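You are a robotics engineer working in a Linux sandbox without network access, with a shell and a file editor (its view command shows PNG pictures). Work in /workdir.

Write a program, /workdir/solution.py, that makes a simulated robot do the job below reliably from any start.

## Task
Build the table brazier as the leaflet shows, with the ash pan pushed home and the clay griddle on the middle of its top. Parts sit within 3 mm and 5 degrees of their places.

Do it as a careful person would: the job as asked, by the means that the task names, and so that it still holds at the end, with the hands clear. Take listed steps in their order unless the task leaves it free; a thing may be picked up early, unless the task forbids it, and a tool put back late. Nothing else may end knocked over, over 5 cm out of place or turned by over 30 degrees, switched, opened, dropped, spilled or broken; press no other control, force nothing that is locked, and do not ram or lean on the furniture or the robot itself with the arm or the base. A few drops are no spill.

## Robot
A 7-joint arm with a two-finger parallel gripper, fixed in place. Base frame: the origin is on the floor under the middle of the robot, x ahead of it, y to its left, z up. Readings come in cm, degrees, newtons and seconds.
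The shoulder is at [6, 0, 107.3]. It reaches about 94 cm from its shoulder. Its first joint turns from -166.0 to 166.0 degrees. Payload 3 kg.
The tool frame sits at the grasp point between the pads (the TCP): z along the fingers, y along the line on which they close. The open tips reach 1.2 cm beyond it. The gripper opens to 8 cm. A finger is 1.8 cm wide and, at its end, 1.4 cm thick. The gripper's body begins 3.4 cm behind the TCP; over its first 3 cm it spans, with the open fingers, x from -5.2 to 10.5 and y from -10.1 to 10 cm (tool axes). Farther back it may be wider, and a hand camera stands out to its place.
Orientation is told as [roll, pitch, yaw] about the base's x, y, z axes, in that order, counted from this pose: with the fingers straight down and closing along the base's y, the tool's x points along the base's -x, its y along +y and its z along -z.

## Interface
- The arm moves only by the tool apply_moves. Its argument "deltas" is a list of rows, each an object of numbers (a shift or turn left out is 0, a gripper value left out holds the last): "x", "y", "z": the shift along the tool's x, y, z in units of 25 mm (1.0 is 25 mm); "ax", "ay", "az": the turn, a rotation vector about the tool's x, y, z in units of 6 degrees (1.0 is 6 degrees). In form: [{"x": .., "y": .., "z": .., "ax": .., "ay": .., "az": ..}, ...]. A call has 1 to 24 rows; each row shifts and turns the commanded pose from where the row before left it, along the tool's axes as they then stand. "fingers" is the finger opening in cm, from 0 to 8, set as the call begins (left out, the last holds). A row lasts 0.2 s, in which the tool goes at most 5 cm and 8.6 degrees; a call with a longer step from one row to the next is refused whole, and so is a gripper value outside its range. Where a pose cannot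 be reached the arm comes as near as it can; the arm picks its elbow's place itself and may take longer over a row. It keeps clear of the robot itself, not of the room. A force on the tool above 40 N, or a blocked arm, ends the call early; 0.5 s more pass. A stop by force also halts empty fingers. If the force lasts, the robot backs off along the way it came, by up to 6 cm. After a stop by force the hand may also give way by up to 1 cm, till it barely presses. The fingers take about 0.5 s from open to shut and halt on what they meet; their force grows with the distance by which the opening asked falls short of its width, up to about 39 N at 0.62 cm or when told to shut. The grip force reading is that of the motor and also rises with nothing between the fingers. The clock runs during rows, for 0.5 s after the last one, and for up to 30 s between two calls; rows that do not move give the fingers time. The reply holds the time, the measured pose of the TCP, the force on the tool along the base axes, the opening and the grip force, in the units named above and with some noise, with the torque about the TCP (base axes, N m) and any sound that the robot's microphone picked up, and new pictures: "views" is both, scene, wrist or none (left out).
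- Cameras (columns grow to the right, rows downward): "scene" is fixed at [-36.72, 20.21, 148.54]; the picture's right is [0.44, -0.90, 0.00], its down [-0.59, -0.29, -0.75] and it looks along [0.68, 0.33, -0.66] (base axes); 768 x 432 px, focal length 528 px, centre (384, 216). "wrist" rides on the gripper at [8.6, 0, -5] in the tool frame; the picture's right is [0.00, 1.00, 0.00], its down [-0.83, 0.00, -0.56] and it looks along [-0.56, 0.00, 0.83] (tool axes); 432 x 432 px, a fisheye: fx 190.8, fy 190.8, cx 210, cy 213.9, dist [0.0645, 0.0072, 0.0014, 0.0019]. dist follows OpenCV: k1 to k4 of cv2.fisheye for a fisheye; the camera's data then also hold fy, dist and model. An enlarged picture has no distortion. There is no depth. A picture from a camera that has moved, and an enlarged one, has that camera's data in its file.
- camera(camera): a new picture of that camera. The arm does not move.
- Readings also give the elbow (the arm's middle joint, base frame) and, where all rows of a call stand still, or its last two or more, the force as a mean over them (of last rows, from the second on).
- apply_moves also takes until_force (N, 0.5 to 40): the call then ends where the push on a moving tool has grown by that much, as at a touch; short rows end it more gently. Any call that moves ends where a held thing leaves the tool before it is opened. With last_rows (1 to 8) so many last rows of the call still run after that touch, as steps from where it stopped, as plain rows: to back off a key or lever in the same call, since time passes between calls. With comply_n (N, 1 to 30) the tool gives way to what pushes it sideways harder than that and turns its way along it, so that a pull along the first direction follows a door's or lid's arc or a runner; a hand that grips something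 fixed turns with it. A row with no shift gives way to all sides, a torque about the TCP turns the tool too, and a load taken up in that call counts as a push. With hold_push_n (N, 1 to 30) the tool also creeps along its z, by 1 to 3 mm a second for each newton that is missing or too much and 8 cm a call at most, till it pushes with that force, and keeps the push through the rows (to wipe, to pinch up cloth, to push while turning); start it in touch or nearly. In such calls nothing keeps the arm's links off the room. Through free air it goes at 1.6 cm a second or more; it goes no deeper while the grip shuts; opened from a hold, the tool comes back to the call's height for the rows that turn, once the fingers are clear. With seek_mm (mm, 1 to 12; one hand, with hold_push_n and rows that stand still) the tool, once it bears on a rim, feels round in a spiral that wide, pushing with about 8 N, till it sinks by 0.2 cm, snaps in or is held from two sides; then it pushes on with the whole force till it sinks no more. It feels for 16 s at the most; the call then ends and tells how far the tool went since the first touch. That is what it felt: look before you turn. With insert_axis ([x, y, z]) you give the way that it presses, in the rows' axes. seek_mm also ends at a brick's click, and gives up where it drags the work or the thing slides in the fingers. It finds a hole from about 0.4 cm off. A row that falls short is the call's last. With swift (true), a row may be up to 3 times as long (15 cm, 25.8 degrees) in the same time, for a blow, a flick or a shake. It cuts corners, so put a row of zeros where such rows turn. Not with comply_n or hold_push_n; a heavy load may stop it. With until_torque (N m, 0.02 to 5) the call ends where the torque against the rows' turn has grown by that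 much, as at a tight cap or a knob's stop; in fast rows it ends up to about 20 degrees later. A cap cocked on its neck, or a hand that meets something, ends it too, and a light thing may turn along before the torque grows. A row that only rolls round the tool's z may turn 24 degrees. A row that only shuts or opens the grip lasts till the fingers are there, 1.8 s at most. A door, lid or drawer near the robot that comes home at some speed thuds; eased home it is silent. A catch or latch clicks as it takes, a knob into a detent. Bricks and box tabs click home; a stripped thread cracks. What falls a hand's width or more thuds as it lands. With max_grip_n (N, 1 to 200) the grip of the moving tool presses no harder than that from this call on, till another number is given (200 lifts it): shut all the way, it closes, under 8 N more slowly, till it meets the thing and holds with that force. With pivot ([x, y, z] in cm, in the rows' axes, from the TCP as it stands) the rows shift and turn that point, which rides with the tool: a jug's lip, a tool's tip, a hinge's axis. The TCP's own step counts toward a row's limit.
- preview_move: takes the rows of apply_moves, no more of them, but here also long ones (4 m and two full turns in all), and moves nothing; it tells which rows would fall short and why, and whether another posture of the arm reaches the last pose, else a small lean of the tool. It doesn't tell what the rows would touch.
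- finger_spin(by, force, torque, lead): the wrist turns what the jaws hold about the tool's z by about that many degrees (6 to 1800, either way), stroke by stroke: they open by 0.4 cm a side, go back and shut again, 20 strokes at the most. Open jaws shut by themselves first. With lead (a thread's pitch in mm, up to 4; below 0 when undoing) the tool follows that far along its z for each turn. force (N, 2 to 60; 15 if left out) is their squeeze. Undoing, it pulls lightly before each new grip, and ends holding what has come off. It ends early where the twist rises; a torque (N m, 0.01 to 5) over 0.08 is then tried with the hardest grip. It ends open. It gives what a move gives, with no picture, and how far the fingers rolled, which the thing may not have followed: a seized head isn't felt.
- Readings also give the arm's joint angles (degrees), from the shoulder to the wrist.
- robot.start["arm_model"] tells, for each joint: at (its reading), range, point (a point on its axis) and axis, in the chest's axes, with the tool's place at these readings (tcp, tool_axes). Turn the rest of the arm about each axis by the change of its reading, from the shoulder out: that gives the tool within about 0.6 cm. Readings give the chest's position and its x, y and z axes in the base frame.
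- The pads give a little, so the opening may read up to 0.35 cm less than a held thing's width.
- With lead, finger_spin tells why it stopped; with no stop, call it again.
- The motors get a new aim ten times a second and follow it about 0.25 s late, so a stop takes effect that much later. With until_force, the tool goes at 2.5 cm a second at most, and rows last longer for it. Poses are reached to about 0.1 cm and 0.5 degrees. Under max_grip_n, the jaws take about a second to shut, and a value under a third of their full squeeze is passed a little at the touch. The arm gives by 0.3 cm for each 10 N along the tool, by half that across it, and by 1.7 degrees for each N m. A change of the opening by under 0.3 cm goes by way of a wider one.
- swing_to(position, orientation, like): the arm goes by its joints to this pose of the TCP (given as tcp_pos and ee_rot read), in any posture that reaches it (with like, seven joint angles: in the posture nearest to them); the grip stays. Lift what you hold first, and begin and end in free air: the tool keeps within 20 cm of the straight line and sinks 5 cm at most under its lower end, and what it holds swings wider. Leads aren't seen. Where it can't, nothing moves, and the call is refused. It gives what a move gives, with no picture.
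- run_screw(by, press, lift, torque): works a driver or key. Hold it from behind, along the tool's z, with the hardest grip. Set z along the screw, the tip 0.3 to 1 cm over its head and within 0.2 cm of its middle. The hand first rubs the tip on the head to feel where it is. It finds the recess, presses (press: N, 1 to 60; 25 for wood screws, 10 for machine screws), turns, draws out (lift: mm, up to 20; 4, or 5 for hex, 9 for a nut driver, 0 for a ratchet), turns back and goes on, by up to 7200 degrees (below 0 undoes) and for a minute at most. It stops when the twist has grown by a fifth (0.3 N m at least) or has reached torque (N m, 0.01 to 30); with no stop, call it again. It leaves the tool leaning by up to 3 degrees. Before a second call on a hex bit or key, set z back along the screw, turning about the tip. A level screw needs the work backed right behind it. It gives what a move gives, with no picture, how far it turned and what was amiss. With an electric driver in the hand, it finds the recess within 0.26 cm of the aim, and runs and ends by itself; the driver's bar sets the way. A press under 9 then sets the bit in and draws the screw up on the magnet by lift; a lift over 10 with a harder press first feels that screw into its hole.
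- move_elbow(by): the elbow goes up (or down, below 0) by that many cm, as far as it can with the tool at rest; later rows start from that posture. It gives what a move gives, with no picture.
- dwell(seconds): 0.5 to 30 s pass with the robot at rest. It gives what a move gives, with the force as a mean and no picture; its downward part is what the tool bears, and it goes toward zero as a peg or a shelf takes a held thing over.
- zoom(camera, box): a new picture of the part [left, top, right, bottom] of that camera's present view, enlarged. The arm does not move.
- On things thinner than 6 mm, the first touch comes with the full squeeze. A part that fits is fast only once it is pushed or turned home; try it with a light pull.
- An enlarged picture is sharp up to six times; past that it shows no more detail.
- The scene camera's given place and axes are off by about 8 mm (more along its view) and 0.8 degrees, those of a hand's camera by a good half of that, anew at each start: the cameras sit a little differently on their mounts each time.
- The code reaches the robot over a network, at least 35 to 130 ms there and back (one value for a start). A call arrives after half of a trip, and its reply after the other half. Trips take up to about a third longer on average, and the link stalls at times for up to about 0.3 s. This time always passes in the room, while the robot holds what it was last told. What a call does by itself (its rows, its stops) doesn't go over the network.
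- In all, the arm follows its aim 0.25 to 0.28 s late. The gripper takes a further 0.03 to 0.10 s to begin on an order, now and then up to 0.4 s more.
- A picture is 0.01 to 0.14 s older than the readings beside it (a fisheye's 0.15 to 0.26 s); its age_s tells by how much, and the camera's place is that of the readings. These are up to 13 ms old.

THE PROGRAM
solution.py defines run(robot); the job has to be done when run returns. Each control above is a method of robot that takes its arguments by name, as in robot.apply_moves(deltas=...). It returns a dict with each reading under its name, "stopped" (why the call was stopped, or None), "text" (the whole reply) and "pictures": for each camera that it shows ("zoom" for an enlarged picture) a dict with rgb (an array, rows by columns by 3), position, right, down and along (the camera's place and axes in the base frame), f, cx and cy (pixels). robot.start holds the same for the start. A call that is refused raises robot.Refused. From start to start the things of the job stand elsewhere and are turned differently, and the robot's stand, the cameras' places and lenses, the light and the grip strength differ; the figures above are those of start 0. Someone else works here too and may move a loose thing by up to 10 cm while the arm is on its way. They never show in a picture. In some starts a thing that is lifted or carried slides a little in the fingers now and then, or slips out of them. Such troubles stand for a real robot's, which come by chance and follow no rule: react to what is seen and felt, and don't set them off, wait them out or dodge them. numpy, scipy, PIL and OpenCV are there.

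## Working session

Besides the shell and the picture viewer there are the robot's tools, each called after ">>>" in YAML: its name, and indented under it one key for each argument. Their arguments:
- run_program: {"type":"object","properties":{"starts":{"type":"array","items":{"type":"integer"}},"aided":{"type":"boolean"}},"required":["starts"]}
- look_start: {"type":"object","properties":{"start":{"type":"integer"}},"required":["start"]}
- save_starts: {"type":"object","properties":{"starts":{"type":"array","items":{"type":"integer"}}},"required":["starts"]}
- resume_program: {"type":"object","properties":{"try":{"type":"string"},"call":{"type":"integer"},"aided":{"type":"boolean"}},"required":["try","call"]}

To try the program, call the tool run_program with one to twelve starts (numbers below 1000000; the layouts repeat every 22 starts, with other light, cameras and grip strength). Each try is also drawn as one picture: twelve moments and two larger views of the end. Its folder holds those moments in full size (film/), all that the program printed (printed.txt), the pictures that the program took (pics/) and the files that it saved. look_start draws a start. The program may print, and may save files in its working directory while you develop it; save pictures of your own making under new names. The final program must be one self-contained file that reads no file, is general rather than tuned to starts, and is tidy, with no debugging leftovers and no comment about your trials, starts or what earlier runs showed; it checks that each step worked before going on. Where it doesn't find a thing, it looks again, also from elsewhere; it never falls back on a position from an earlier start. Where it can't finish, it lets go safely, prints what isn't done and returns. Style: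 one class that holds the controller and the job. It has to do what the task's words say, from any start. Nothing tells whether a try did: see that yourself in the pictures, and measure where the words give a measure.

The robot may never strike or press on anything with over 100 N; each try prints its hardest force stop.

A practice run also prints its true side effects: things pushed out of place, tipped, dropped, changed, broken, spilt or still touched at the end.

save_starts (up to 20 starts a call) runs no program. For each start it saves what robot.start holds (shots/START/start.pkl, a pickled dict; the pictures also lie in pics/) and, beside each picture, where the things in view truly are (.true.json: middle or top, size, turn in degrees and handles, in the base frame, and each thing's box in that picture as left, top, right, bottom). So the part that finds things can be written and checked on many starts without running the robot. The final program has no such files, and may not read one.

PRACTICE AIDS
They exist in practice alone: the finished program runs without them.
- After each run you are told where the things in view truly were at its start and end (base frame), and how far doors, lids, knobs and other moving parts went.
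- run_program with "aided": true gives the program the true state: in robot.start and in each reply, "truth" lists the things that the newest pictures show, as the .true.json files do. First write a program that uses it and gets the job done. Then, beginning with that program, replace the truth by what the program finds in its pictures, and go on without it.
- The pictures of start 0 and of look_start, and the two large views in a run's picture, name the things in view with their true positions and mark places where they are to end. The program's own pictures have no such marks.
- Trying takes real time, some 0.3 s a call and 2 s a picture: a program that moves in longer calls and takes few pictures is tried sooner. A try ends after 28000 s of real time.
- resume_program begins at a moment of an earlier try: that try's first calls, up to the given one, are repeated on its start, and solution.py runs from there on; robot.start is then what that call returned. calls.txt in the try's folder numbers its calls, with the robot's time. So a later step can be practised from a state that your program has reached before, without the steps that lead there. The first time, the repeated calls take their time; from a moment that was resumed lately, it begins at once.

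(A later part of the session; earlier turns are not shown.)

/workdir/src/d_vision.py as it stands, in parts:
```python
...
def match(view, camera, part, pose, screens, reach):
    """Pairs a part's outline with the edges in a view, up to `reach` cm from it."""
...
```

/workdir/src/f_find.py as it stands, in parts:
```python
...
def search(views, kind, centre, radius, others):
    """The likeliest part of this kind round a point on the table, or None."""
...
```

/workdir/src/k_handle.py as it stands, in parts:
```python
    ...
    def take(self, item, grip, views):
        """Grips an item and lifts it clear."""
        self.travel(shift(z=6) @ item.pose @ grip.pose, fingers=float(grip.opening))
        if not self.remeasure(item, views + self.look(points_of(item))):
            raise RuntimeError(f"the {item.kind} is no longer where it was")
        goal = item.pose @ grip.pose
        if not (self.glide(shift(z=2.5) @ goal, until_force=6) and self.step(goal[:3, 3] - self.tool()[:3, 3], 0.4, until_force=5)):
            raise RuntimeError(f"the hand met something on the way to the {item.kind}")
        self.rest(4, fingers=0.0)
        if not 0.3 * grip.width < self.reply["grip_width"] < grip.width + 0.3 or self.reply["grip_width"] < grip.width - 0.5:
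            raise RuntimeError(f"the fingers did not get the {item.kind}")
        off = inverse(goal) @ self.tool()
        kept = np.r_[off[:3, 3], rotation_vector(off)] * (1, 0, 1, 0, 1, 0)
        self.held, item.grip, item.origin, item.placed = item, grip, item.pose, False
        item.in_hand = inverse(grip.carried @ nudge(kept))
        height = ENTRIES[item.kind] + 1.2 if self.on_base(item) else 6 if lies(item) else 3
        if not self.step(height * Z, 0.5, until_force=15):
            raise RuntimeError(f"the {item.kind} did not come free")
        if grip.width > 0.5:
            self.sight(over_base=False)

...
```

```bash
cd /workdir/work; cat > lg.sh <<'E'
#!/bin/bash
# usage: lg.sh runprefix [from-regex] [lines] [width]; calls are joined with the held pose
cd /workdir/runs/$1*; python3 - "$2" "${3:-80}" "${4:-200}" <<'P'
import sys,re
L=[]
for l in open('log.txt').read().split('\n'):
    if re.match(r'  File|    [a-z~^]| {6,}[~^]',l) or "'views'" in l: continue
    l=re.sub(r'; the commanded pose.*?one| T \[.*?\]| q +(?=$| )|apply|\{\}|\'','',l).replace('until_force','uf').replace('the force on the tool changed by as much as asked','F').replace('stopped in row','STOP')
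    if l.startswith('      @') and L: L[-1]=re.sub(r'\(.*?\)','@'+l[8:],L[-1],1)
    else: L.append(re.sub(' +',' ',l))
k=next((i for i,l in enumerate(L) if re.search(sys.argv[1],l)),0)
print('\n'.join(l[:int(sys.argv[3])] for l in L[k:k+int(sys.argv[2])]))
P
E
./lg.sh 021 INSTALL 100
```

```text
INSTALL pierced wall call 20 cpu 0
 #21 t32.1 16 (20.12 -11.46 18.23 | 0.2 10.0 -11.5) F [0.1, -0.1, 0.4] w 7.99 0.0 q [33, 14, 11, 124, 8, 49, 50] 
REMEASURE pierced wall True (17.84 -10.88 0.80 | 0.3 -0.0 0.7) change (0.04 0.05 0.00 | 0.2 -0.0 0.2) mid [41.3 39.65 79.32] [([41.3, 39.5, 79.3], 1.0, 0)] d001_re_pierced_wall
TAKE pierced wall (0.00 -0.00 8.50 | 0.0 -0.0 180.0)
 #24 t38.8 24 {fingers: 1.7} (18.03 -11.03 15.33 | 0.0 -0.4 169.5) F [0.5, -0.9, 0.3] w 1.66 0.0 q [16, 15, 32, 131, -13, 37, -112] 
 #25 t39.8 2 {fingers: 1.7} (17.85 -10.99 15.24 | -0.2 0.3 -179.3) F [-0.4, -0.2, 0.1] w 1.66 0.2
REMEASURE pierced wall True (17.85 -10.90 0.80 | 0.3 0.0 0.4) change (0.01 -0.03 0.00 | -0.1 -0.0 -0.3) mid [41.31 39.63 79.32] [([41.3, 39.5, 79.3], 1.0, 0)] d002_re_pierced_wall
 #28 t42.9 3 {uf: 6} (17.75 -11.08 11.82 | -0.1 -0.2 -179.4) F [-1.1, 0.1, 0.8] w 1.66 0.1
 #29 t44.9 7 {uf: 5} (17.91 -10.86 9.29 | -0.2 -0.2 -179.4) F [-0.3, -1.3, -0.7] w 1.66 0.0 q [18, 24, 28, 130, -22, 30, -117] 
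 #30 t46.5 4 {fingers: 0.0} (17.94 -10.91 9.26 | 0.1 -0.2 -179.3) F [-0.02, -1.74, 0.08] w 0.22 22.0
 #31 t48.2 6 {uf: 15} @(17.93 -10.84 3.79 | 0.2 0.0 0.5) F [0.1, -0.1, -1.4] w 0.22 22.2
 #32 t52.3 17 (-0.00 6.56 20.60 | 0.0 -0.1 180.0) F [-1.3, 0.4, -1.2] w 0.22 22.0 q [35, 22, 40, 115, -18, 49, -95] 
SIGHT pierced wall base (0.04 0.06 -0.01 | 0.0 -0.0 -0.0) item (-0.14 6.62 12.04 | 0.1 -0.4 -0.3) from grip (-0.15 0.00 -0.02 | 0.1 0.4 0.3) [0.82/211, 0.90/211, 0.99/134] [23.38 57.27 90.55] [([23.5,
 #36 t54.7 3 {uf: 6} @(0.06 6.54 11.32 | -0.1 0.1 0.2) F [-0.2, 0.2, -1.9] w 0.22 22.1
 #37 t55.5 1 {uf: 6} @(-0.08 6.58 11.25 | 0.0 0.1 0.2) F [0.2, -0.2, -2.2] w 0.22 22.2
 #38 t58.4 12 {uf: 3} @(-0.03 6.59 10.34 | -0.1 0.1 0.2) F [0.2, 0.7, -2.3] w 0.22 22.0 q [35, 24, 39, 115, -20, 48, -95] 
 #39 t59.2 1 {uf: 3} @(-0.02 6.58 10.25 | -0.1 0.1 0.2) F [0.1, -0.1, -3.0] w 0.22 21.8
 #40 t64.0 21 {uf: 6} @(-0.12 6.57 2.21 | -0.1 0.1 0.2) F [-0.6, -0.6, -1.4] w 0.22 21.8 q [40, 33, 34, 116, -27, 40, -90] 
 #41 t65.9 10 {uf: 4} @(-0.12 6.59 1.84 | -0.1 0.1 0.1) F [0.0, -1.3, -2.7] w 0.22 21.9 q [40, 33, 34, 115, -27, 40, -90] STOP 7: the force on the tool changed by as much as was asked; the commanded p
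 #42 t67.3 3 {fingers: 1.7} (0.07 6.50 10.37 | 0.2 -0.6 -179.6) F [0.1, -0.01, -0.36] w 1.72 0.0
 #43 t70.2 5 {uf: 10} (0.15 6.40 16.18 | 0.2 -0.6 -179.6) F [-0.2, 0.3, 0.0] w 1.72 0.0
 #44 t74.7 19 (-0.77 5.98 19.26 | -0.0 -4.8 43.2) F [1.0, -0.6, 0.2] w 1.72 0.1 q [57, 16, 17, 121, -11, 40, 39] 
REMEASURE pierced wall True (0.07 6.61 1.89 | 0.1 -0.2 0.1) change (0.07 0.01 0.09 | 0.1 -0.2 0.1) mid [23.54 57.21 80.41] [([23.6, 57.1, 80.3], 0.0, 0)] d004_re_pierced_wall
INSTALL handle wall call 46 cpu 2
 #47 t78.0 8 (13.47 -2.75 17.83 | 0.1 -20.1 -6.7) F [0.3, -0.2, 0.9] w 1.72 0.2 q [60, 14, -1, 127, -33, 35, 93] 
REMEASURE handle wall True (17.78 -3.10 0.80 | 1.9 -0.0 0.7) change (-0.02 0.07 0.00 | 0.6 -0.0 0.1) mid [41.24 47.51 79.32] [([40.9, 59.4, 75.5], 157.0, 105), ([41.3, 47.4, 79.3], 1.0, 2)] d005_re_ha
TAKE handle wall (0.00 -0.00 8.50 | 0.0 -0.0 180.0)
 #50 t84.5 24 {fingers: 1.7} (17.81 -3.39 15.23 | -1.7 0.1 176.9) F [-0.6, 0.3, 0.4] w 1.72 0.1 q [22, 24, 31, 120, -18, 40, -112] 
 #51 t85.2 1 {fingers: 1.7} (17.80 -3.34 15.26 | -1.6 0.4 -179.5) F [0.8, -0.3, 1.0] w 1.72 0.0
REMEASURE handle wall True (17.81 -3.10 0.79 | 2.1 0.0 0.5) change (0.03 0.00 -0.00 | 0.2 0.0 -0.2) mid [41.27 47.5 79.32] [([40.9, 59.4, 75.5], 157.0, 105), ([41.3, 47.4, 79.3], 1.0, 2)] d006_re_hand
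 #54 t88.2 3 {uf: 6} (17.90 -3.59 11.84 | -2.2 -0.5 -179.3) F [0.1, 0.3, 0.2] w 1.72 0.1
 #55 t90.2 7 {uf: 5} (17.83 -3.51 9.18 | -2.2 -0.5 -179.3) F [-0.2, 0.2, -0.4] w 1.72 0.1 q [24, 31, 28, 119, -23, 34, -113] 
 #56 t91.8 4 {fingers: 0.0} (17.83 -3.51 9.18 | -2.2 -0.5 -179.3) F [-0.01, 0.04, 0.15] w 0.22 21.6
 #57 t93.6 6 {uf: 15} @(17.74 -3.16 3.86 | 2.3 0.1 0.7) F [-0.2, 0.4, -1.6] w 0.22 21.6
 #58 t98.7 22 (6.61 -0.14 20.40 | -0.1 -0.2 90.3) F [0.3, -1.0, -3.0] w 0.22 21.3 q [34, 13, 31, 124, -10, 45, -19] 
SIGHT handle wall base (0.07 -0.01 0.01 | -0.0 0.0 -0.1) item (6.58 -0.10 12.04 | 0.2 -0.2 -89.8) from grip (-0.01 0.01 -0.08 | 0.1 0.4 0.2) [0.88/184, 0.90/184, 0.88/142] [30.29 50.49 90.57] [([40.9,
 #62 t100.9 2 {uf: 6} @(6.64 0.10 11.29 | 0.1 0.2 -90.3) F [-0.4, -0.4, -1.1] w 0.22 22.1
 #63 t103.1 12 {uf: 3} @(6.63 0.16 10.84 | 0.1 0.2 -90.3) F [0.3, 0.3, -2.3] w 0.22 21.8 q [34, 14, 31, 124, -10, 43, -18] STOP 8: the force on the tool changed by as much as was asked; the commanded 
 #64 t103.9 1 @(6.67 0.03 11.30 | 0.0 0.2 -90.3) F [-0.4, -0.7, -2.6] w 0.22 21.6
SIGHT handle wall base (-0.00 -0.02 0.01 | -0.0 -0.0 0.0) item (6.66 0.03 11.26 | 0.2 0.2 -90.4) from grip (-0.00 0.01 -0.07 | 0.2 0.4 0.3) [0.87/174, 0.88/175, 0.84/129] [30.38 50.57 89.8 ] [([40.9, 
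 #68 t105.8 1 {uf: 6} @(6.56 0.05 11.17 | -0.1 -0.3 -90.0) F [0.3, -0.1, -1.4] w 0.22 21.6
 #69 t108.8 12 {uf: 3} @(6.55 0.04 10.29 | -0.0 -0.1 -90.2) F [-0.7, 0.3, -2.7] w 0.22 21.5 q [34, 15, 31, 124, -11, 43, -18] 
 #70 t109.6 1 {uf: 3} @(6.56 0.04 10.11 | -0.0 -0.1 -90.2) F [-0.5, -0.4, -2.8] w 0.22 21.9
 #71 t112.9 20 {uf: 6} @(6.58 0.08 5.50 | -0.0 -0.1 -90.1) F [0.0, -0.5, -2.8] w 0.22 22.0 q [36, 21, 28, 125, -16, 37, -15] STOP 14: the force on the tool changed by as much as was asked; the command
 #72 t114.3 4 {comply_n: 1.5} (6.63 0.03 13.86 | 0.2 -0.3 90.1) F [-0.02, -0.32, -2.67] w 0.22 21.7
 #73 t116.7 9 {uf: 6} @(6.60 0.11 2.10 | -0.0 -0.0 -90.1) F [-0.4, -0.4, -3.0] w 0.22 21.9 q [38, 25, 26, 125, -19, 34, -13] 
 #74 t118.4 9 {uf: 4} @(6.60 0.10 1.77 | -0.0 -0.1 -90.1) F [0.1, -0.7, -2.1] w 0.22 21.7 q [38, 26, 26, 125, -19, 33, -12] STOP 6: the force on the tool changed by as much as was asked; the commanded
 #75 t119.8 3 {fingers: 1.7} (6.60 0.16 10.17 | 0.2 -0.3 90.2) F [-0.05, 0.23, -0.38] w 1.72 0.0
 #76 t122.7 5 {uf: 10} (6.65 0.16 16.01 | 0.2 -0.3 90.1) F [0.4, 0.2, 0.4] w 1.72 0.1
 #77 t125.4 10 (4.59 0.89 19.18 | 0.1 10.0 154.9) F [-0.2, -0.2, 0.3] w 1.72 0.1 q [33, 16, 37, 123, -27, 48, -67] 
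REMEASURE handle wall True (6.61 0.10 1.85 | 0.1 0.1 -90.1) change (-0.10 0.01 0.05 | 0.1 0.1 -0.1) mid [30.32 50.74 80.37] [([40.9, 59.4, 75.5], 157.0, 105), ([30.3, 50.6, 80.3], -90.0, 0)] d009_re_h
INSTALL handle wall call 79 cpu 4
 #80 t131.9 24 (16.34 9.20 14.60 | -0.6 -5.0 -26.7) F [-0.2, 0.5, -0.4] w 1.72 0.1 q [58, 37, 4, 94, -10, 51, 94] 
 #81 t132.7 1 (16.65 9.38 14.49 | -0.4 -5.0 -30.2) F [0.5, -0.5, -0.3] w 1.72 0.0
REMEASURE handle wall True (15.64 4.81 2.42 | 105.0 -0.2 156.8) change (0.03 -0.02 -0.02 | -0.5 -0.3 -0.0) mid [40.89 59.5 75.47] [([40.9, 59.4, 75.5], 157.0, 105), ([30.3, 50.6, 80.3], -90.0, 0)] d01
TAKE handle wall (0.00 1.69 6.64 | -180.0 82.0 -90.0)
 #84 t139.1 24 {fingers: 6.8} (17.84 10.57 10.46 | 4.8 1.7 156.1) F [0.5, 0.3, 0.8] w 6.76 0.1 q [35, 52, 35, 81, -34, 62, -78] 
 #85 t142.1 12 {fingers: 6.8} (18.29 10.96 8.33 | -0.3 -6.6 -113.1) F [0.3, -0.4, 0.2] w 6.76 0.1 q [29, 62, 46, 75, -44, 68, -167] 
REMEASURE handle wall True (15.61 4.82 2.43 | 104.8 -0.2 156.7) change (0.03 0.01 -0.01 | -0.3 -0.0 -0.0) mid [40.86 59.51 75.5 ] [([40.9, 59.4, 75.5], 157.0, 105), ([30.3, 50.6, 80.3], -90.0, 0)] d01
 #88 t145.1 3 {uf: 6} (18.33 10.97 4.80 | -0.0 -7.0 -113.4) F [-0.3, 0.2, 0.3] w 6.76 0.0
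 #89 t147.1 7 {uf: 5} (18.41 11.05 2.44 | -0.0 -7.0 -113.3) F [-0.2, 0.4, 0.7] w 6.76 0.2 q [31, 68, 44, 72, -47, 66, -166] 
 #90 t149.0 4 {fingers: 0.0} (18.39 11.04 2.39 | -0.0 -7.0 -113.4) F [-0.1, -0.03, 0.25] w 5.27 22.4
 #91 t152.0 12 {uf: 15} @(15.88 5.41 4.20 | 66.7 -0.0 156.5) F [-0.7, 0.1, -2.6] w 5.24 21.7 q [29, 62, 47, 75, -45, 69, -166] 
SIGHT handle wall base (0.00 0.00 0.00 | 0.0 0.0 0.0) item (15.94 5.55 3.95 | 65.3 0.0 156.6) from grip (0.00 0.00 0.10 | -0.0 1.5 0.0) [0.84/181] [41.04 59.88 80.04] [([41.0, 59.7, 80.0], 157.0, 65),
 #93 t158.5 24 (-8.05 -4.30 22.32 | 10.6 55.2 -171.0) F [-0.4, 0.6, -2.6] w 5.23 21.5 q [46, 8, 51, 135, -65, 75, -46] 
 #94 t159.8 4 (-8.21 -0.03 19.62 | 1.0 58.5 -178.9) F [-0.2, 0.4, -3.0] w 5.23 21.2
SIGHT handle wall base (0.02 0.01 -0.00 | 0.0 0.0 0.2) item (-7.34 -0.00 12.09 | 7.1 0.8 89.9) from grip (0.11 -0.04 0.18 | -0.3 -5.7 -0.2) [0.79/149, 0.83/149] [16.56 50.69 90.6 ] [([16.6, 50.6, 90.5
 #98 t165.2 5 {uf: 6} @(-6.70 0.07 11.25 | -0.0 0.0 89.8) F [-0.5, 0.1, -1.7] w 5.23 21.7
 #99 t166.0 1 {uf: 6} @(-6.61 -0.02 11.20 | -0.0 -0.0 89.8) F [-0.9, 0.7, -2.3] w 5.23 21.3
 #100 t167.8 12 {uf: 3} @(-6.57 -0.01 10.95 | -0.0 0.0 89.9) F [0.9, 0.7, -0.3] w 5.23 21.5 q [56, 25, 45, 127, -80, 88, -31] STOP 6: the force on the tool changed by as much as was asked; the command
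 #101 t168.5 1 @(-6.54 -0.03 11.42 | 0.1 -0.0 89.7) F [0.5, 0.1, -2.0] w 5.23 21.6
SIGHT handle wall base (0.00 -0.02 -0.00 | 0.0 -0.0 0.0) item (-6.98 -0.02 11.39 | 3.6 0.2 89.7) from grip (0.16 -0.07 0.20 | -0.5 -9.4 -0.3) [0.66/150, 0.73/150] [16.65 50.6 89.91] [([16.7, 50.5, 89.
 #105 t173.2 3 {uf: 6} @(-6.70 -0.05 11.17 | -0.1 -0.0 90.1) F [0.3, -0.5, -2.4] w 5.23 21.2
 #106 t174.0 1 {uf: 6} @(-6.61 -0.03 11.27 | -0.1 -0.1 90.2) F [-0.4, 0.3, -1.8] w 5.23 21.3
 #107 t176.3 12 {uf: 3} @(-6.54 0.01 10.89 | -0.1 -0.2 90.1) F [-0.1, -0.4, 0.0] w 5.23 21.2 q [58, 26, 44, 127, -82, 92, -30] STOP 9: the force on the tool changed by as much as was asked; the comman
 #108 t177.1 1 @(-6.55 -0.04 11.26 | 0.0 -0.0 90.1) F [0.2, 0.1, -2.4] w 5.23 21.0
 #109 t177.8 1 {uf: 6} @(-6.67 0.03 11.27 | -0.1 -0.0 90.1) F [-0.3, 0.7, -2.8] w 5.23 21.3
 #110 t179.9 12 {uf: 3} @(-6.69 0.02 10.94 | -0.1 0.1 90.2) F [-0.7, 0.4, -0.3] w 5.22 21.2 q [58, 27, 44, 127, -82, 92, -30] STOP 7: the force on the tool changed by as much as was asked; the command
 #111 t180.7 1 @(-6.67 0.03 11.38 | 0.0 -0.0 90.1) F [1.1, -0.7, -3.3] w 5.22 21.2
 #112 t181.4 1 {uf: 6} @(-6.54 0.05 11.34 | -0.1 -0.0 90.1) F [0.6, 0.7, -2.6] w 5.22 21.0
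 #113 t183.9 12 {uf: 3} @(-6.58 0.02 10.88 | -0.1 -0.2 90.2) F [0.3, -0.3, 0.1] w 5.22 21.3 q [58, 26, 44, 127, -82, 92, -30] STOP 9: the force on the tool changed by as much as was asked; the command
 #114 t184.6 1 @(-6.58 0.02 11.26 | 0.0 -0.0 90.1) F [0.1, 0.0, -1.8] w 5.22 21.7
 #115 t185.4 1 {uf: 6} @(-6.74 -0.05 11.31 | -0.1 -0.0 90.1) F [0.1, -0.1, -2.4] w 5.22 21.4
 #116 t186.2 1 {uf: 6} @(-6.76 0.08 11.17 | -0.1 -0.0 90.2) F [0.2, 0.3, -2.4] w 5.22 21.1
 #117 t188.0 12 {uf: 3} @(-6.69 0.06 10.98 | -0.1 0.1 90.1) F [0.0, 0.5, 0.4] w 5.22 21.2 q [58, 27, 44, 127, -82, 92, -30] STOP 6: the force on the tool changed by as much as was asked; the commanded
 #118 t188.8 1 @(-6.76 0.05 11.45 | 0.0 -0.0 90.2) F [0.0, -0.3, -3.6] w 5.22 21.4
 #119 t189.5 1 {uf: 6} @(-6.38 0.04 11.31 | -0.1 -0.0 90.1) F [0.0, -0.5, -1.6] w 5.22 21.8
 #120 t191.7 12 {uf: 3} @(-6.43 0.04 10.96 | -0.1 0.1 90.2) F [0.4, -0.7, 0.7] w 5.22 21.3 q [58, 26, 44, 127, -82, 92, -30] STOP 8: the force on the tool changed by as much as was asked; the commande
 #121 t192.4 1 @(-6.44 0.06 11.41 | 0.0 -0.0 90.2) F [0.2, 0.4, -2.7] w 5.22 21.7
 #122 t193.4 2 {uf: 6} @(-6.82 -0.05 11.30 | -0.1 -0.0 90.1) F [0.1, 0.4, -1.8] w 5.22 21.3
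 #123 t194.2 1 {uf: 6} @(-6.88 -0.05 11.22 | -0.1 -0.0 90.2) F [-0.3, 0.1, -2.3] w 5.22 21.7
 #124 t195.9 12 {uf: 3} @(-6.87 0.04 10.95 | -0.1 0.2 90.2) F [-0.6, 0.3, 0.2] w 5.22 20.9 q [59, 27, 44, 127, -82, 92, -30] STOP 6: the force on the tool changed by as much as was asked; the commande
 #125 t196.7 1 @(-6.91 0.04 11.36 | 0.1 -0.3 90.1) F [1.1, 0.3, -2.6] w 5.22 21.8
 #126 t197.7 2 {uf: 6} @(-6.39 -0.01 11.34 | 0.1 -0.3 90.2) F [0.1, -0.6, -2.5] w 5.22 21.1
 #127 t198.4 1 {uf: 6} @(-6.27 0.01 11.32 | 0.1 -0.3 90.2) F [-0.5, -0.8, -2.5] w 5.22 21.8
 #128 t200.3 12 {uf: 3} @(-6.24 0.00 11.03 | 0.1 -0.3 90.1) F [-0.1, -0.7, -1.9] w 5.22 21.3 q [58, 26, 44, 128, -82, 91, -30] STOP 7: the force on the tool changed by as much as was asked; the comman
 #129 t201.1 1 @(-6.18 0.00 11.42 | 0.1 -0.3 90.1) F [0.0, 0.4, -2.0] w 5.22 21.3
RAISE in enter the handle wall does not go in
Traceback (most recent call last):
```

```bash
cd /workdir; wc -l src/*; cat src/a_head.py src/b_shape.py src/c_parts.py
```

```text
   80 src/a_head.py
   61 src/b_shape.py
   96 src/c_parts.py
  256 src/d_vision.py
  114 src/e_arm.py
  119 src/f_find.py
  127 src/g_plan.py
  127 src/h_move.py
  195 src/i_look.py
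   75 src/j_plan.py
  127 src/k_handle.py
   66 src/l_job.py
 1443 total
"""Builds the table brazier.

Every part is found by fitting its shape to the hand camera's pictures, once on the
table and once more in the fingers, and is then brought home under force control.
Lengths are in cm, angles in degrees, poses are 4 x 4 matrices in the robot's frame.
"""
from itertools import product
from types import SimpleNamespace as Record

import cv2
import numpy as np
from scipy.spatial.transform import Rotation

X, Y, Z = np.eye(3)


# ---------------------------------------------------------------- poses

def shift(x=0.0, y=0.0, z=0.0):
    pose = np.eye(4)
    pose[:3, 3] = x, y, z
    return pose


def turn(axis, degrees):
    pose = np.eye(4)
    pose[:3, :3] = cv2.Rodrigues(np.radians(degrees) * np.asarray(axis, float))[0]
    return pose


def nudge(step):
    """The pose of a shift (cm) and a rotation vector (radians)."""
    pose = shift(*step[:3])
    pose[:3, :3] = cv2.Rodrigues(np.array(step[3:], float))[0]
    return pose


def inverse(pose):
    back = np.eye(4)
    back[:3, :3] = pose[:3, :3].T
    back[:3, 3] = -pose[:3, 3] @ pose[:3, :3]
    return back


def carry(pose, points):
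    return np.asarray(points, float) @ pose[:3, :3].T + pose[:3, 3]


def rotation_vector(matrix):
    return Rotation.from_matrix(matrix[:3, :3]).as_rotvec()


def gap(a, b):
    """Distance and angle between two poses."""
    between = inverse(a) @ b
    return np.linalg.norm(between[:3, 3]), np.degrees(np.linalg.norm(rotation_vector(between)))


def aside(a, b):
    """How far the one pose is from lying straight above the other; a turn counts at 6 cm from its axis."""
    return np.linalg.norm(a[:2, 3] - b[:2, 3]) + gap(a, b)[1] / 10


def heading(vector):
    return np.degrees(np.arctan2(vector[1], vector[0]))


def slant(vector):
    """Angle between a unit vector and straight up."""
    return np.degrees(np.arccos(np.clip(vector[2], -1, 1)))


def wrap(degrees):
    return (degrees + 180) % 360 - 180


def unit(vector):
    return vector / np.maximum(np.linalg.norm(vector, axis=-1, keepdims=True), 1e-9)


# ---------------------------------------------------------------- shapes

ANY, BLUE, RED, CLAY, IRON, METAL, PAPER, SHINE = range(8)


def rectangle(x0, x1, y0, y1):
    return [(x0, y0), (x1, y0), (x1, y1), (x0, y1)]


def circle(x, y, radius, sides=16):
    angles = np.arange(sides) * 2 * np.pi / sides
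    return np.c_[x + radius * np.cos(angles), y + radius * np.sin(angles)]


def prism(outline, low, high, tint, place=np.eye(4), holes=(), ends=(0, 1), blocks=None):
    """An outline (anticlockwise) drawn out along z: its edges, and boxes that fill it.

    An edge is its two ends and the normals of its two faces. `ends` tells which of the
    lower and upper rims stand free.
    """
    edges = []
    for ring in [np.array(outline, float)] + [np.array(hole, float)[::-1] for hole in holes]:
        along = unit(np.roll(ring, -1, 0) - ring)
        outward = np.c_[along[:, 1], -along[:, 0], np.zeros(len(ring))]
        for i, corner in enumerate(ring):
            following = ring[(i + 1) % len(ring)]
            for end in ends:
                height = high if end else low
                edges.append([(*corner, height), (*following, height), outward[i], Z if end else -Z])
            if np.cross(outward[i - 1], outward[i])[2] > 0 and high - low > 0.5:
                edges.append([(*corner, low), (*corner, high), outward[i - 1], outward[i]])
    edges = np.array(edges, float) @ place[:3, :3].T
    edges[:, :2] += place[:3, 3]
    if blocks is None:
        (x0, y0), (x1, y1) = np.min(outline, 0), np.max(outline, 0)
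        blocks = [(x0, x1, y0, y1)]
    corners = [carry(place, [(x0, y0, low), (x1, y1, high)]) for x0, x1, y0, y1 in blocks]
    return Record(edges=edges, tint=tint, boxes=[(c.min(0), c.max(0)) for c in corners])


def block(x0, x1, y0, y1, z0, z1, tint, **options):
    return prism(rectangle(x0, x1, y0, y1), z0, z1, tint, **options)


def shape(*solids, spacing=0.3):
    """A part: points along its edges, to fit to pictures, and boxes, to hide things and to avoid."""
    rows, tints, owners = [], [], []
    for number, solid in enumerate(solids):
        for start, end, first, second in solid.edges:
            count = max(1, int(round(np.linalg.norm(end - start) / spacing)))
            for fraction in (np.arange(count) + 0.5) / count:
                rows.append([start + fraction * (end - start), unit(end - start), first, second])
            tints += [solid.tint] * count
            owners += [number] * count
    rows = np.array(rows)
    return Record(points=rows[:, 0], tangents=rows[:, 1], first=rows[:, 2], second=rows[:, 3],
                  tints=np.array(tints), owners=np.array(owners),
                  boxes=np.array([box for solid in solids for box in solid.boxes]),
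                  box_owners=np.array([n for n, solid in enumerate(solids) for _ in solid.boxes]))


# ---------------------------------------------------------------- the kit

FLOOR, POST_TOP, PIN_TOP = 1.8, 10.9, 11.9     # heights on the base, from the table
GROOVE = 6.6                                   # from the base's middle to a wall's plane
WALL_HEIGHT, LEDGE = 9.0, 3.8                  # from a wall's lower edge
HANDLE_OUT, HANDLE_UP = 1.7, 6.8
RACK_FLOOR, RACK_SLOTS = 0.8, (-6.0, -2.75, 0.45, 5.05)
FRAME_HEIGHT = 2.1
UPRIGHT = turn(X, 90)
QUARTERS = [turn(Z, angle) for angle in (0, 90, 180, 270)]


def fourfold(corner):
    return [tuple(carry(quarter, (*point, 0))[:2]) for quarter in QUARTERS for point in corner]


def rounded_square(half, radius):
    return fourfold(circle(half - radius, half - radius, radius, 8)[:3])


def base_shape():
    """Origin on the table amid the posts; the apron points along -y."""
    plate = rounded_square(7.8, 0.8)
    plate[9:9] = [(-5, -7.8), (-5, -10.5), (5, -10.5), (5, -7.8)]
    solids = [prism(plate, 1.2, FLOOR - 0.02, IRON, blocks=[(-7.8, 7.8, -7.8, 7.8), (-5, 5, -10.5, -7.8)])]
    for quarter in QUARTERS:
        solids += [block(5.8, 7.39, 5.8, 7.39, FLOOR, POST_TOP - 0.01, IRON, place=quarter, ends=(1,)),
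                   prism(circle(6.95, 6.95, 0.3, 12), POST_TOP, PIN_TOP - 0.12, ANY, place=quarter, ends=(1,))]
    return shape(*solids)


def wall_shape(tint, notch=False, handle=False):
    """Origin amid the lower edge, z up, y towards the outside. Bare steel mirrors, so its top edge shines."""
    plate = [(6, 0), (6.3, 0.6), (6.3, WALL_HEIGHT), (-6.3, WALL_HEIGHT), (-6.3, 0.6), (-6, 0)]
    blocks = None
    if notch:
        plate += [(-4.3, 0), (-4.3, 3), (4.3, 3), (4.3, 0)]
        blocks = [(-6.3, 6.3, 3, WALL_HEIGHT), (-6.3, -4.3, 0, 3), (4.3, 6.3, 0, 3)]
    solids = [prism(plate, -0.1, 0.1, tint, place=UPRIGHT, blocks=blocks)]
    if tint == ANY:
        solids.append(block(-6.3, 6.3, -0.1, 0.1, WALL_HEIGHT + 0.002, WALL_HEIGHT + 0.004, SHINE))
    if handle:
        rod = circle(0, 0, 0.2, 12)
        solids += [block(-4, 4, -1.5, -0.1, LEDGE - 0.25, LEDGE, tint),
                   prism(rod, -2.1, 2.1, METAL, place=shift(0, HANDLE_OUT, HANDLE_UP) @ turn(Y, 90), ends=())]
        solids += [prism(rod, 0.1, 1.3, METAL, place=shift(x, 0, HANDLE_UP) @ turn(X, -90), ends=())
                   for x in (-2.5, 2.5)]
    return shape(*solids)


def pan_shape():
    """Origin under the middle of the front plate's back; the tray lies along +y."""
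    return shape(block(-3.98, 3.98, 0, 12.03, 0, 2.32, METAL), block(-4.8, 4.8, -0.22, 0, 0, 3.4, RED),
                 block(-0.65, 0.65, -2.72, -0.22, 0.5, 2.48, CLAY))


def grate_shape():
    """The fin stands along x."""
    slots = [rectangle(x - 0.4, x + 0.4, y, y + 4.2) for x in np.arange(-3, 4) * 1.5 for y in (-5, 0.8)]
    return shape(prism(fourfold([(6.3, 5.65), (5.65, 5.65), (5.65, 6.3)]), 0, 0.4, IRON, holes=slots),
                 block(-1.3, 1.3, -0.48, 0.48, 0.4, 3, IRON, ends=(1,)), spacing=0.4)


def frame_shape():
    holes = [rounded_square(5.2, 0.3)] + [circle(x, y, 0.4, 12) for x, y in fourfold([(6.95, 6.95)])]
    bands = [(-7.8, 7.8, 5.2, 7.8), (-7.8, 7.8, -7.8, -5.2), (5.2, 7.8, -5.2, 5.2), (-7.8, -5.2, -5.2, 5.2)]
    return shape(prism(rounded_square(7.8, 0.5), 0, 0.3, RED, holes=holes, blocks=bands),
                 *[block(5.32, 7.68, -0.28, 0.28, 0.3, FRAME_HEIGHT - 0.03, RED, place=quarter, ends=(1,))
                   for quarter in QUARTERS])


def griddle_shape():
    """The lugs stand on the x axis."""
    dish = [(-x, x, -y, y) for x, y in ((8.0, 2.1), (7.1, 4.2), (5.8, 5.8), (4.2, 7.1), (2.1, 8.0))]
    return shape(prism(circle(0, 0, 8.3, 90), 1.25, 1.28, CLAY, blocks=dish),
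                 *[block(7.25, 8.1, -1.5, 1.5, 1.3, 2.95, CLAY, place=half, ends=(1,)) for half in QUARTERS[::2]])


def rack_shape():
    ribs = [block(-7.46, 7.46, y + side - 0.28, y + side + 0.28, RACK_FLOOR, 2.2, ANY, ends=(1,))
            for y in RACK_SLOTS for side in (-0.48, 0.48)]
    return shape(block(-7.5, 7.5, -8, 8, 0, RACK_FLOOR, ANY), *ribs, spacing=0.6)


def leaflet_shape():
    """Origin amid the lower edge; the board lies in the x-y plane and faces +z."""
    return shape(block(-21, 21, 0, 30, -0.3, 0, PAPER), spacing=1.0)


SHAPES = {"base": base_shape(), "pierced wall": wall_shape(ANY), "handle wall": wall_shape(BLUE, handle=True),
          "draught wall": wall_shape(RED, notch=True), "ash pan": pan_shape(), "grate": grate_shape(),
          "pot frame": frame_shape(), "griddle": griddle_shape(), "rack": rack_shape(),
          "leaflet": leaflet_shape()}
LEAFLET = shift(3, 20.3, 0.45) @ turn(X, 60.6)      # where it leans, seen from the base
```

```bash
cd /workdir; cat src/g_plan.py src/h_move.py
```

```text
# ---------------------------------------------------------------- grips and places

PAD = 0.3                                      # from the TCP to the middle of the pads
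SWING = 30                                     # the hand's angle to the normal of a wall that hangs by its handle
PAN_SHORT = 5.5                                # how far from home the pan is put down, to be pushed
LEANS = [(sign * tilt, 0) for tilt in (5, 10, 20, 30, 45) for sign in (1, -1)] + [(0, 0), (0, -15), (0, 15)]
OUT_OF_WALL = shift(z=HANDLE_UP) @ turn(X, -90)
WALL_PLACES = {side: turn(Z, angle) @ shift(0, GROOVE, FLOOR)
               for side, angle in (("back", 0), ("left", 90), ("front", 180), ("right", -90))}
PLACES = {"pierced wall": WALL_PLACES["back"], "draught wall": WALL_PLACES["front"],
          "ash pan": shift(0, -GROOVE - 0.1, FLOOR), "grate": shift(z=FLOOR + LEDGE),
          "pot frame": shift(z=POST_TOP), "griddle": shift(z=POST_TOP + FRAME_HEIGHT)}
ENTRIES = {"pierced wall": POST_TOP - FLOOR, "draught wall": POST_TOP - FLOOR, "handle wall": POST_TOP - FLOOR,
           "grate": POST_TOP - FLOOR - LEDGE, "pot frame": PIN_TOP - POST_TOP, "griddle": 0.0}
SYMMETRY = {"pierced wall": QUARTERS[::2], "draught wall": QUARTERS[::2], "handle wall": QUARTERS[:1],
            "ash pan": QUARTERS[:1], "grate": QUARTERS[::2], "pot frame": QUARTERS, "griddle": QUARTERS[::2]}


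def pinch(x, y, floor, yaw, tilt, width, spare, cost=0.0, frame=np.eye(4)):
    """A grip whose finger tips end just above `floor`. At yaw 0 it closes along the part's y."""
    lean = np.radians(abs(tilt))
    height = floor + (TIP - PAD) * np.cos(lean) + 0.9 * np.sin(lean)
    pose = frame @ shift(x, y, height) @ turn(Z, yaw) @ DOWN @ turn(Y, tilt) @ shift(z=-PAD)
    play = (0.4, 0.06, 0.3, 0.15, 4, 0.3) if width < 0.5 else (0.4, 0.15, 0.4, 3, 6, 1.5)
    return Record(pose=pose, carried=pose, width=width, opening=width + spare, cost=cost + abs(tilt) / 60, play=play)


def by_the_handle(yaw, tilt):
    """A grip on the ends of a lying wall's handle. Lifted, the wall swings down till it meets the finger tips."""
    grip = pinch(0, 0, 0, yaw, tilt, 5.4, 1.4)
    tips = OUT_OF_WALL @ shift(z=max(0.55, 0.27 + 0.9 * np.sin(np.radians(abs(tilt))))) @ turn(Z, yaw) @ DOWN
    grip.pose, grip.carried = (tips @ turn(Y, angle) @ shift(z=-TIP) for angle in (tilt, -SWING * np.sign(yaw)))
    return grip


def grips_for(item):
    """The ways to hold a part as it rests."""
    if lies(item):
        return [by_the_handle(yaw, tilt) for yaw in (90, -90) for tilt in range(-32, 33, 8)]
    if item.kind.endswith("wall"):
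        return [pinch(0, 0, HANDLE_UP + 0.55, yaw, tilt, 0.2, 1.5) for yaw in (0, 180) for tilt in range(-30, 31, 10)]
    if item.kind == "ash pan":
        return [pinch(0, -1.6, 0.45, yaw, tilt, 1.3, 2.0) for yaw in (90, -90) for tilt in range(-42, 43, 7)]
    if item.kind == "grate":
        return [pinch(0, 0, 1.5, yaw, tilt, 2.6 if yaw % 180 else 0.96, 2.0, 0.2 * (yaw % 180 > 0))
                for yaw in (0, 90, 180, 270) for tilt in (0, -5, 5, -15, 15, -25, 25, -35, 35, -45, 45)]
    if item.kind == "pot frame":
        return [pinch(6.5, 0, 0.5, yaw, tilt, 2.36, 1.8, frame=quarter)
                for quarter in QUARTERS for yaw in (90, -90) for tilt in (-15, 0, 15)]
    return [pinch(7.68, 0, 1.45, yaw, tilt, 0.85, 1.8, frame=half)
            for half in QUARTERS[::2] for yaw in (90, -90) for tilt in (-15, 0, 15)]


def presses_for(item, away, facing):
    """Tool poses in which the shut fingers bear on a part, to slide it. `away` points from the robot."""
    if item.kind == "handle wall":
        spots = [(carry(item.pose, (0, HANDLE_OUT, HANDLE_UP)) + 0.2 * Z, None)]
        spots += [(carry(item.pose, (x, 0.1, z)), item.pose[:3, 1]) for x, z in ((0, 4.2), (-3.6, 4.8), (3.6, 4.8))]
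    elif item.kind == "grate":
        spots = [(carry(item.pose, 3 * Z), None), (carry(item.pose, 0.4 * Z) - 4.8 * away, Z)]
    else:
        spots = [(np.r_[middle(item)[:2], points_of(item)[:, 2].max()], Z)]
    corners = np.array([(x, y, TIP) for x in (-0.9, 0.9) for y in (-1.4, 1.4)])
    presses = []
    for (number, (spot, normal)), yaw, (tilt, roll) in product(enumerate(spots), range(0, 360, 15), LEANS):
        pose = turn(Z, facing + yaw) @ DOWN @ turn(Y, tilt) @ turn(X, roll)
        tips = carry(pose, corners)
        depth = tips @ (Z if normal is None else normal)
        pose[:3, 3] = spot - tips[depth < depth.min() + 0.05].mean(0)
        if clearance(blocks_at(shift(z=0.5) @ pose, hand_boxes(0)), blocks_of([item])) > 0.3:
            presses.append(Record(pose=pose, opening=0, cost=0.3 * min(number, 1) + (abs(tilt) + 2 * abs(roll)) / 90))
    return presses


def pushes():
    """Tool poses, seen from the ash pan, in which the shut fingers' edge bears on the end of its knob."""
    return [shift(0, -2.72, 1.7) @ turn(X, lean) @ turn(Z, 90 * side) @ DOWN @ shift(0.9 * side, 0, -TIP)
            for lean in range(25, 61, 5) for side in (1, -1)]


def trials(kind):
    """Shifts to try one by one where a part bears on a rim instead of going in."""
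    if kind.endswith("wall"):
        return [shift(y=y) for y in (0, 0, 0.1, -0.1, 0.2, -0.2, 0.32, -0.32)]
    rings = [shift(x, y) for radius in (0.13, 0.27) for x, y in circle(0, 0, radius, 6)]
    return [np.eye(4)] * 2 + rings


def way_home(kind, goal):
    """The poses through which a part comes to its place, from a start in free air."""
    if kind == "ash pan":
        return [goal @ shift(0, -y, 0.3) for y in (12.8, 9, PAN_SHORT)]
    return [shift(z=z * (ENTRIES[kind] + 1.2)) @ goal for z in (1, 0.5, 0)]


def between(start, goal, length, angle):
    """Even steps from one pose to another, none longer than these."""
    distance, turned = gap(start, goal)
    count = int(max(distance / length, turned / angle)) + 1
    step = inverse(start) @ goal
    whole = np.r_[step[:3, 3], rotation_vector(step)]
    return [start @ nudge(whole * (n + 1) / count) for n in range(count)]


def paced(poses, length, angle):
    """Steps of an even size along a chain of poses, with a soft start and end."""
    sizes = [max(distance / length, turned / angle, 1e-6) for distance, turned in map(gap, poses, poses[1:])]
    marks = np.r_[0, np.cumsum(sizes)]
    speeds = np.ones(int(marks[-1]) + 2)
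    speeds[[0, -1]] = 0.5
    steps = []
    for mark in np.cumsum(speeds) / speeds.sum() * marks[-1]:
        n = min(np.searchsorted(marks, mark, side="right") - 1, len(sizes) - 1)
        step = inverse(poses[n]) @ poses[n + 1]
        steps.append(poses[n] @ nudge(np.r_[step[:3, 3], rotation_vector(step)] * (mark - marks[n]) / sizes[n]))
    return steps


def blocks_of(things):
    return np.concatenate([blocks_at(item.pose, item.part.boxes) for item in things] + [np.zeros((0, 5, 3))])


def footprint(things):
    """The outline round all these things: the part of the table that is known to be there."""
    return cv2.convexHull(np.concatenate([points_of(item)[:, :2] for item in things]).astype(np.float32))


# ---------------------------------------------------------------- the job

KIT = ("pot frame", "griddle", "draught wall", "handle wall", "handle wall", "pierced wall", "rack", "grate",
       "ash pan")
SURE = {"base": 0.6, "ash pan": 0.33, "pot frame": 0.5, "griddle": 0.5, "grate": 0.5}
TABLE_GUESS = 74.0


class Builder:
    """Holds the robot and what is known of the table, and does the job."""

    def __init__(self, robot):
        self.robot, self.reply = robot, robot.start
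        self.arm = arm_from(robot.start)
        self.bias = np.eye(4)
        self.lenses = {"wrist": np.eye(4), "scene": np.eye(4)}
        self.things, self.base, self.held, self.ground = [], None, None, None

    # ------------------------------------------------------------ moving

    def reading(self):
        pose = shift(*self.reply["tcp_pos"])
        pose[:3, :3] = Rotation.from_euler("xyz", self.reply["ee_rot"], degrees=True).as_matrix()
        return pose @ DOWN

    def tool(self):
        return self.reading() @ self.bias

    def joints(self):
        return np.radians(self.reply["joint angles"])

    def table(self):
        return self.base.pose[2, 3] if self.base else TABLE_GUESS

    def others(self, *left_out):
        return [item for item in self.things if item is not self.held and all(item is not x for x in left_out)]

    def send(self, poses, **options):
        """Takes the tool through these poses, a row each. Tells whether nothing stopped it."""
        rows = []
        for before, after in zip([self.tool()] + poses, poses):
            step = inverse(before) @ after
            values = np.r_[step[:3, 3] / 2.5, np.degrees(rotation_vector(step)) / 6]
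            rows.append(dict(zip(("x", "y", "z", "ax", "ay", "az"), map(float, values))))
        for first in range(0, len(rows), 24):
            self.reply = self.robot.apply_moves(deltas=rows[first:first + 24], **options)
            if self.reply["stopped"]:
                break
        if self.held:
            item = self.held
            item.pose = self.tool() @ item.in_hand
            if "left the tool" in (self.reply["stopped"] or "") or self.reply["grip_width"] < 0.3 * item.grip.width:
                self.held = None
                raise RuntimeError(f"the {item.kind} slipped out of the fingers")
        return not self.reply["stopped"]

    def glide(self, goal, pace=1.5, **options):
        """A straight move at `pace` cm a row."""
        return self.send(between(self.tool(), goal, pace, 4 * pace if pace < 1.5 else 6), **options)

    def step(self, offset, pace=1.5, **options):
        """A straight move by an offset, with no turn."""
        return self.glide(shift(*offset) @ self.tool(), pace, **options)

    def rest(self, rows=1, **options):
        self.reply = self.robot.apply_moves(deltas=[{"x": 0.0}] * rows, **options)

    def room(self, tool, joints, opening, obstacles, load=None):
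        """The least gap between the robot, with the blocks of its load, and the obstacles or the table."""
        hand = blocks_at(tool, hand_boxes(opening))
        wrist = wrist_blocks(self.arm, joints)
        gaps = [clearance(hand, obstacles), lowest(hand[:len(HAND)]) - self.table(),
                clearance(wrist, obstacles) - 0.5, lowest(wrist) - self.table() - 0.5]
        if load is not None:
            gaps += [clearance(load, obstacles), lowest(load) - self.table()]
        return min(gaps)

    def ease(self, tools, opening, obstacles):
        """For chains of tool poses: how well the robot fits in at the worst of each; it does above 0.3."""
        tools = np.array(tools)
        joints, slack = postures(self.arm, tools)
        result = np.minimum(slack.reshape(tools.shape[:2]).min(1) / 12, 1.5)
        joints = joints.reshape(len(tools), -1, 7)
        for n in np.flatnonzero(result > 0):
            for tool, angles in zip(tools[n], joints[n]):
                if result[n] > 0:
                    result[n] = min(result[n], self.room(tool, angles, np.broadcast_to(opening, len(tools))[n], obstacles))
        return result

    def route(self, goal):
        """The lowest way to a goal (up, across by the joints, down) that keeps clear, and its merit."""
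        start, obstacles = self.tool(), blocks_of(self.others())
        (last,), _ = postures(self.arm, goal)
        low, high = sorted((start[2, 3], goal[2, 3]))
        best = -9, [start, goal]
        for top, inward in [(low, 0)] + [(high + rise, inward) for rise in (0, 3, 6, 9, 13, 18, 24) for inward in (0, 5)]:
            ends = [shift(*(max(top - pose[2, 3], 0) * Z - inward * outward(self.arm, pose))) @ pose for pose in (start, goal)]
            (first, second), slack = postures(self.arm, ends, np.array([self.joints(), last]))
            if slack.min() < 0 and top > low:
                continue
            first = first if gap(start, ends[0])[0] > 0.01 else self.joints()
            across = np.linspace(first, second, int(np.degrees(np.abs(second - first).max()) / 4) + 3)
            up, down = [start] + between(start, ends[0], 3, 9), between(ends[1], goal, 3, 9)
            poses = up + list(forward(self.arm, across[1:-1])[0]) + [ends[1]] + down
            joints = np.r_[np.linspace(self.joints(), first, len(up)), across[1:-1], np.linspace(second, last, len(down) + 1)]
            gaps = [self.room(pose, angles, self.reply["grip_width"], obstacles,
                              blocks_at(pose @ self.held.in_hand, self.held.part.boxes) if self.held else None)
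                    for pose, angles in zip(poses, joints)]
            wanted = [min(min(gaps[end], 0.6) + aside(pose, poses[end]) / 4 for end in (0, -1)) for pose in poses]
            merit = np.min(gaps - np.minimum(wanted, 2))
            best = max(best, (merit, poses), key=lambda way: way[0])
            if merit > -0.2:
                break
        return best

    def travel(self, goal, **options):
        merit, poses = self.route(goal)
        if merit < -2:
            raise RuntimeError("there is no free way for the arm")
        if not self.send(paced(poses, *((2.5, 6) if self.held else (4, 8))), **options):
            raise RuntimeError(f"the arm was stopped on its way ({self.reply['stopped']})")
        distance, angle = gap(self.tool(), goal)
        if distance > 1.5 or angle > 4:
            raise RuntimeError("the arm did not arrive")
```

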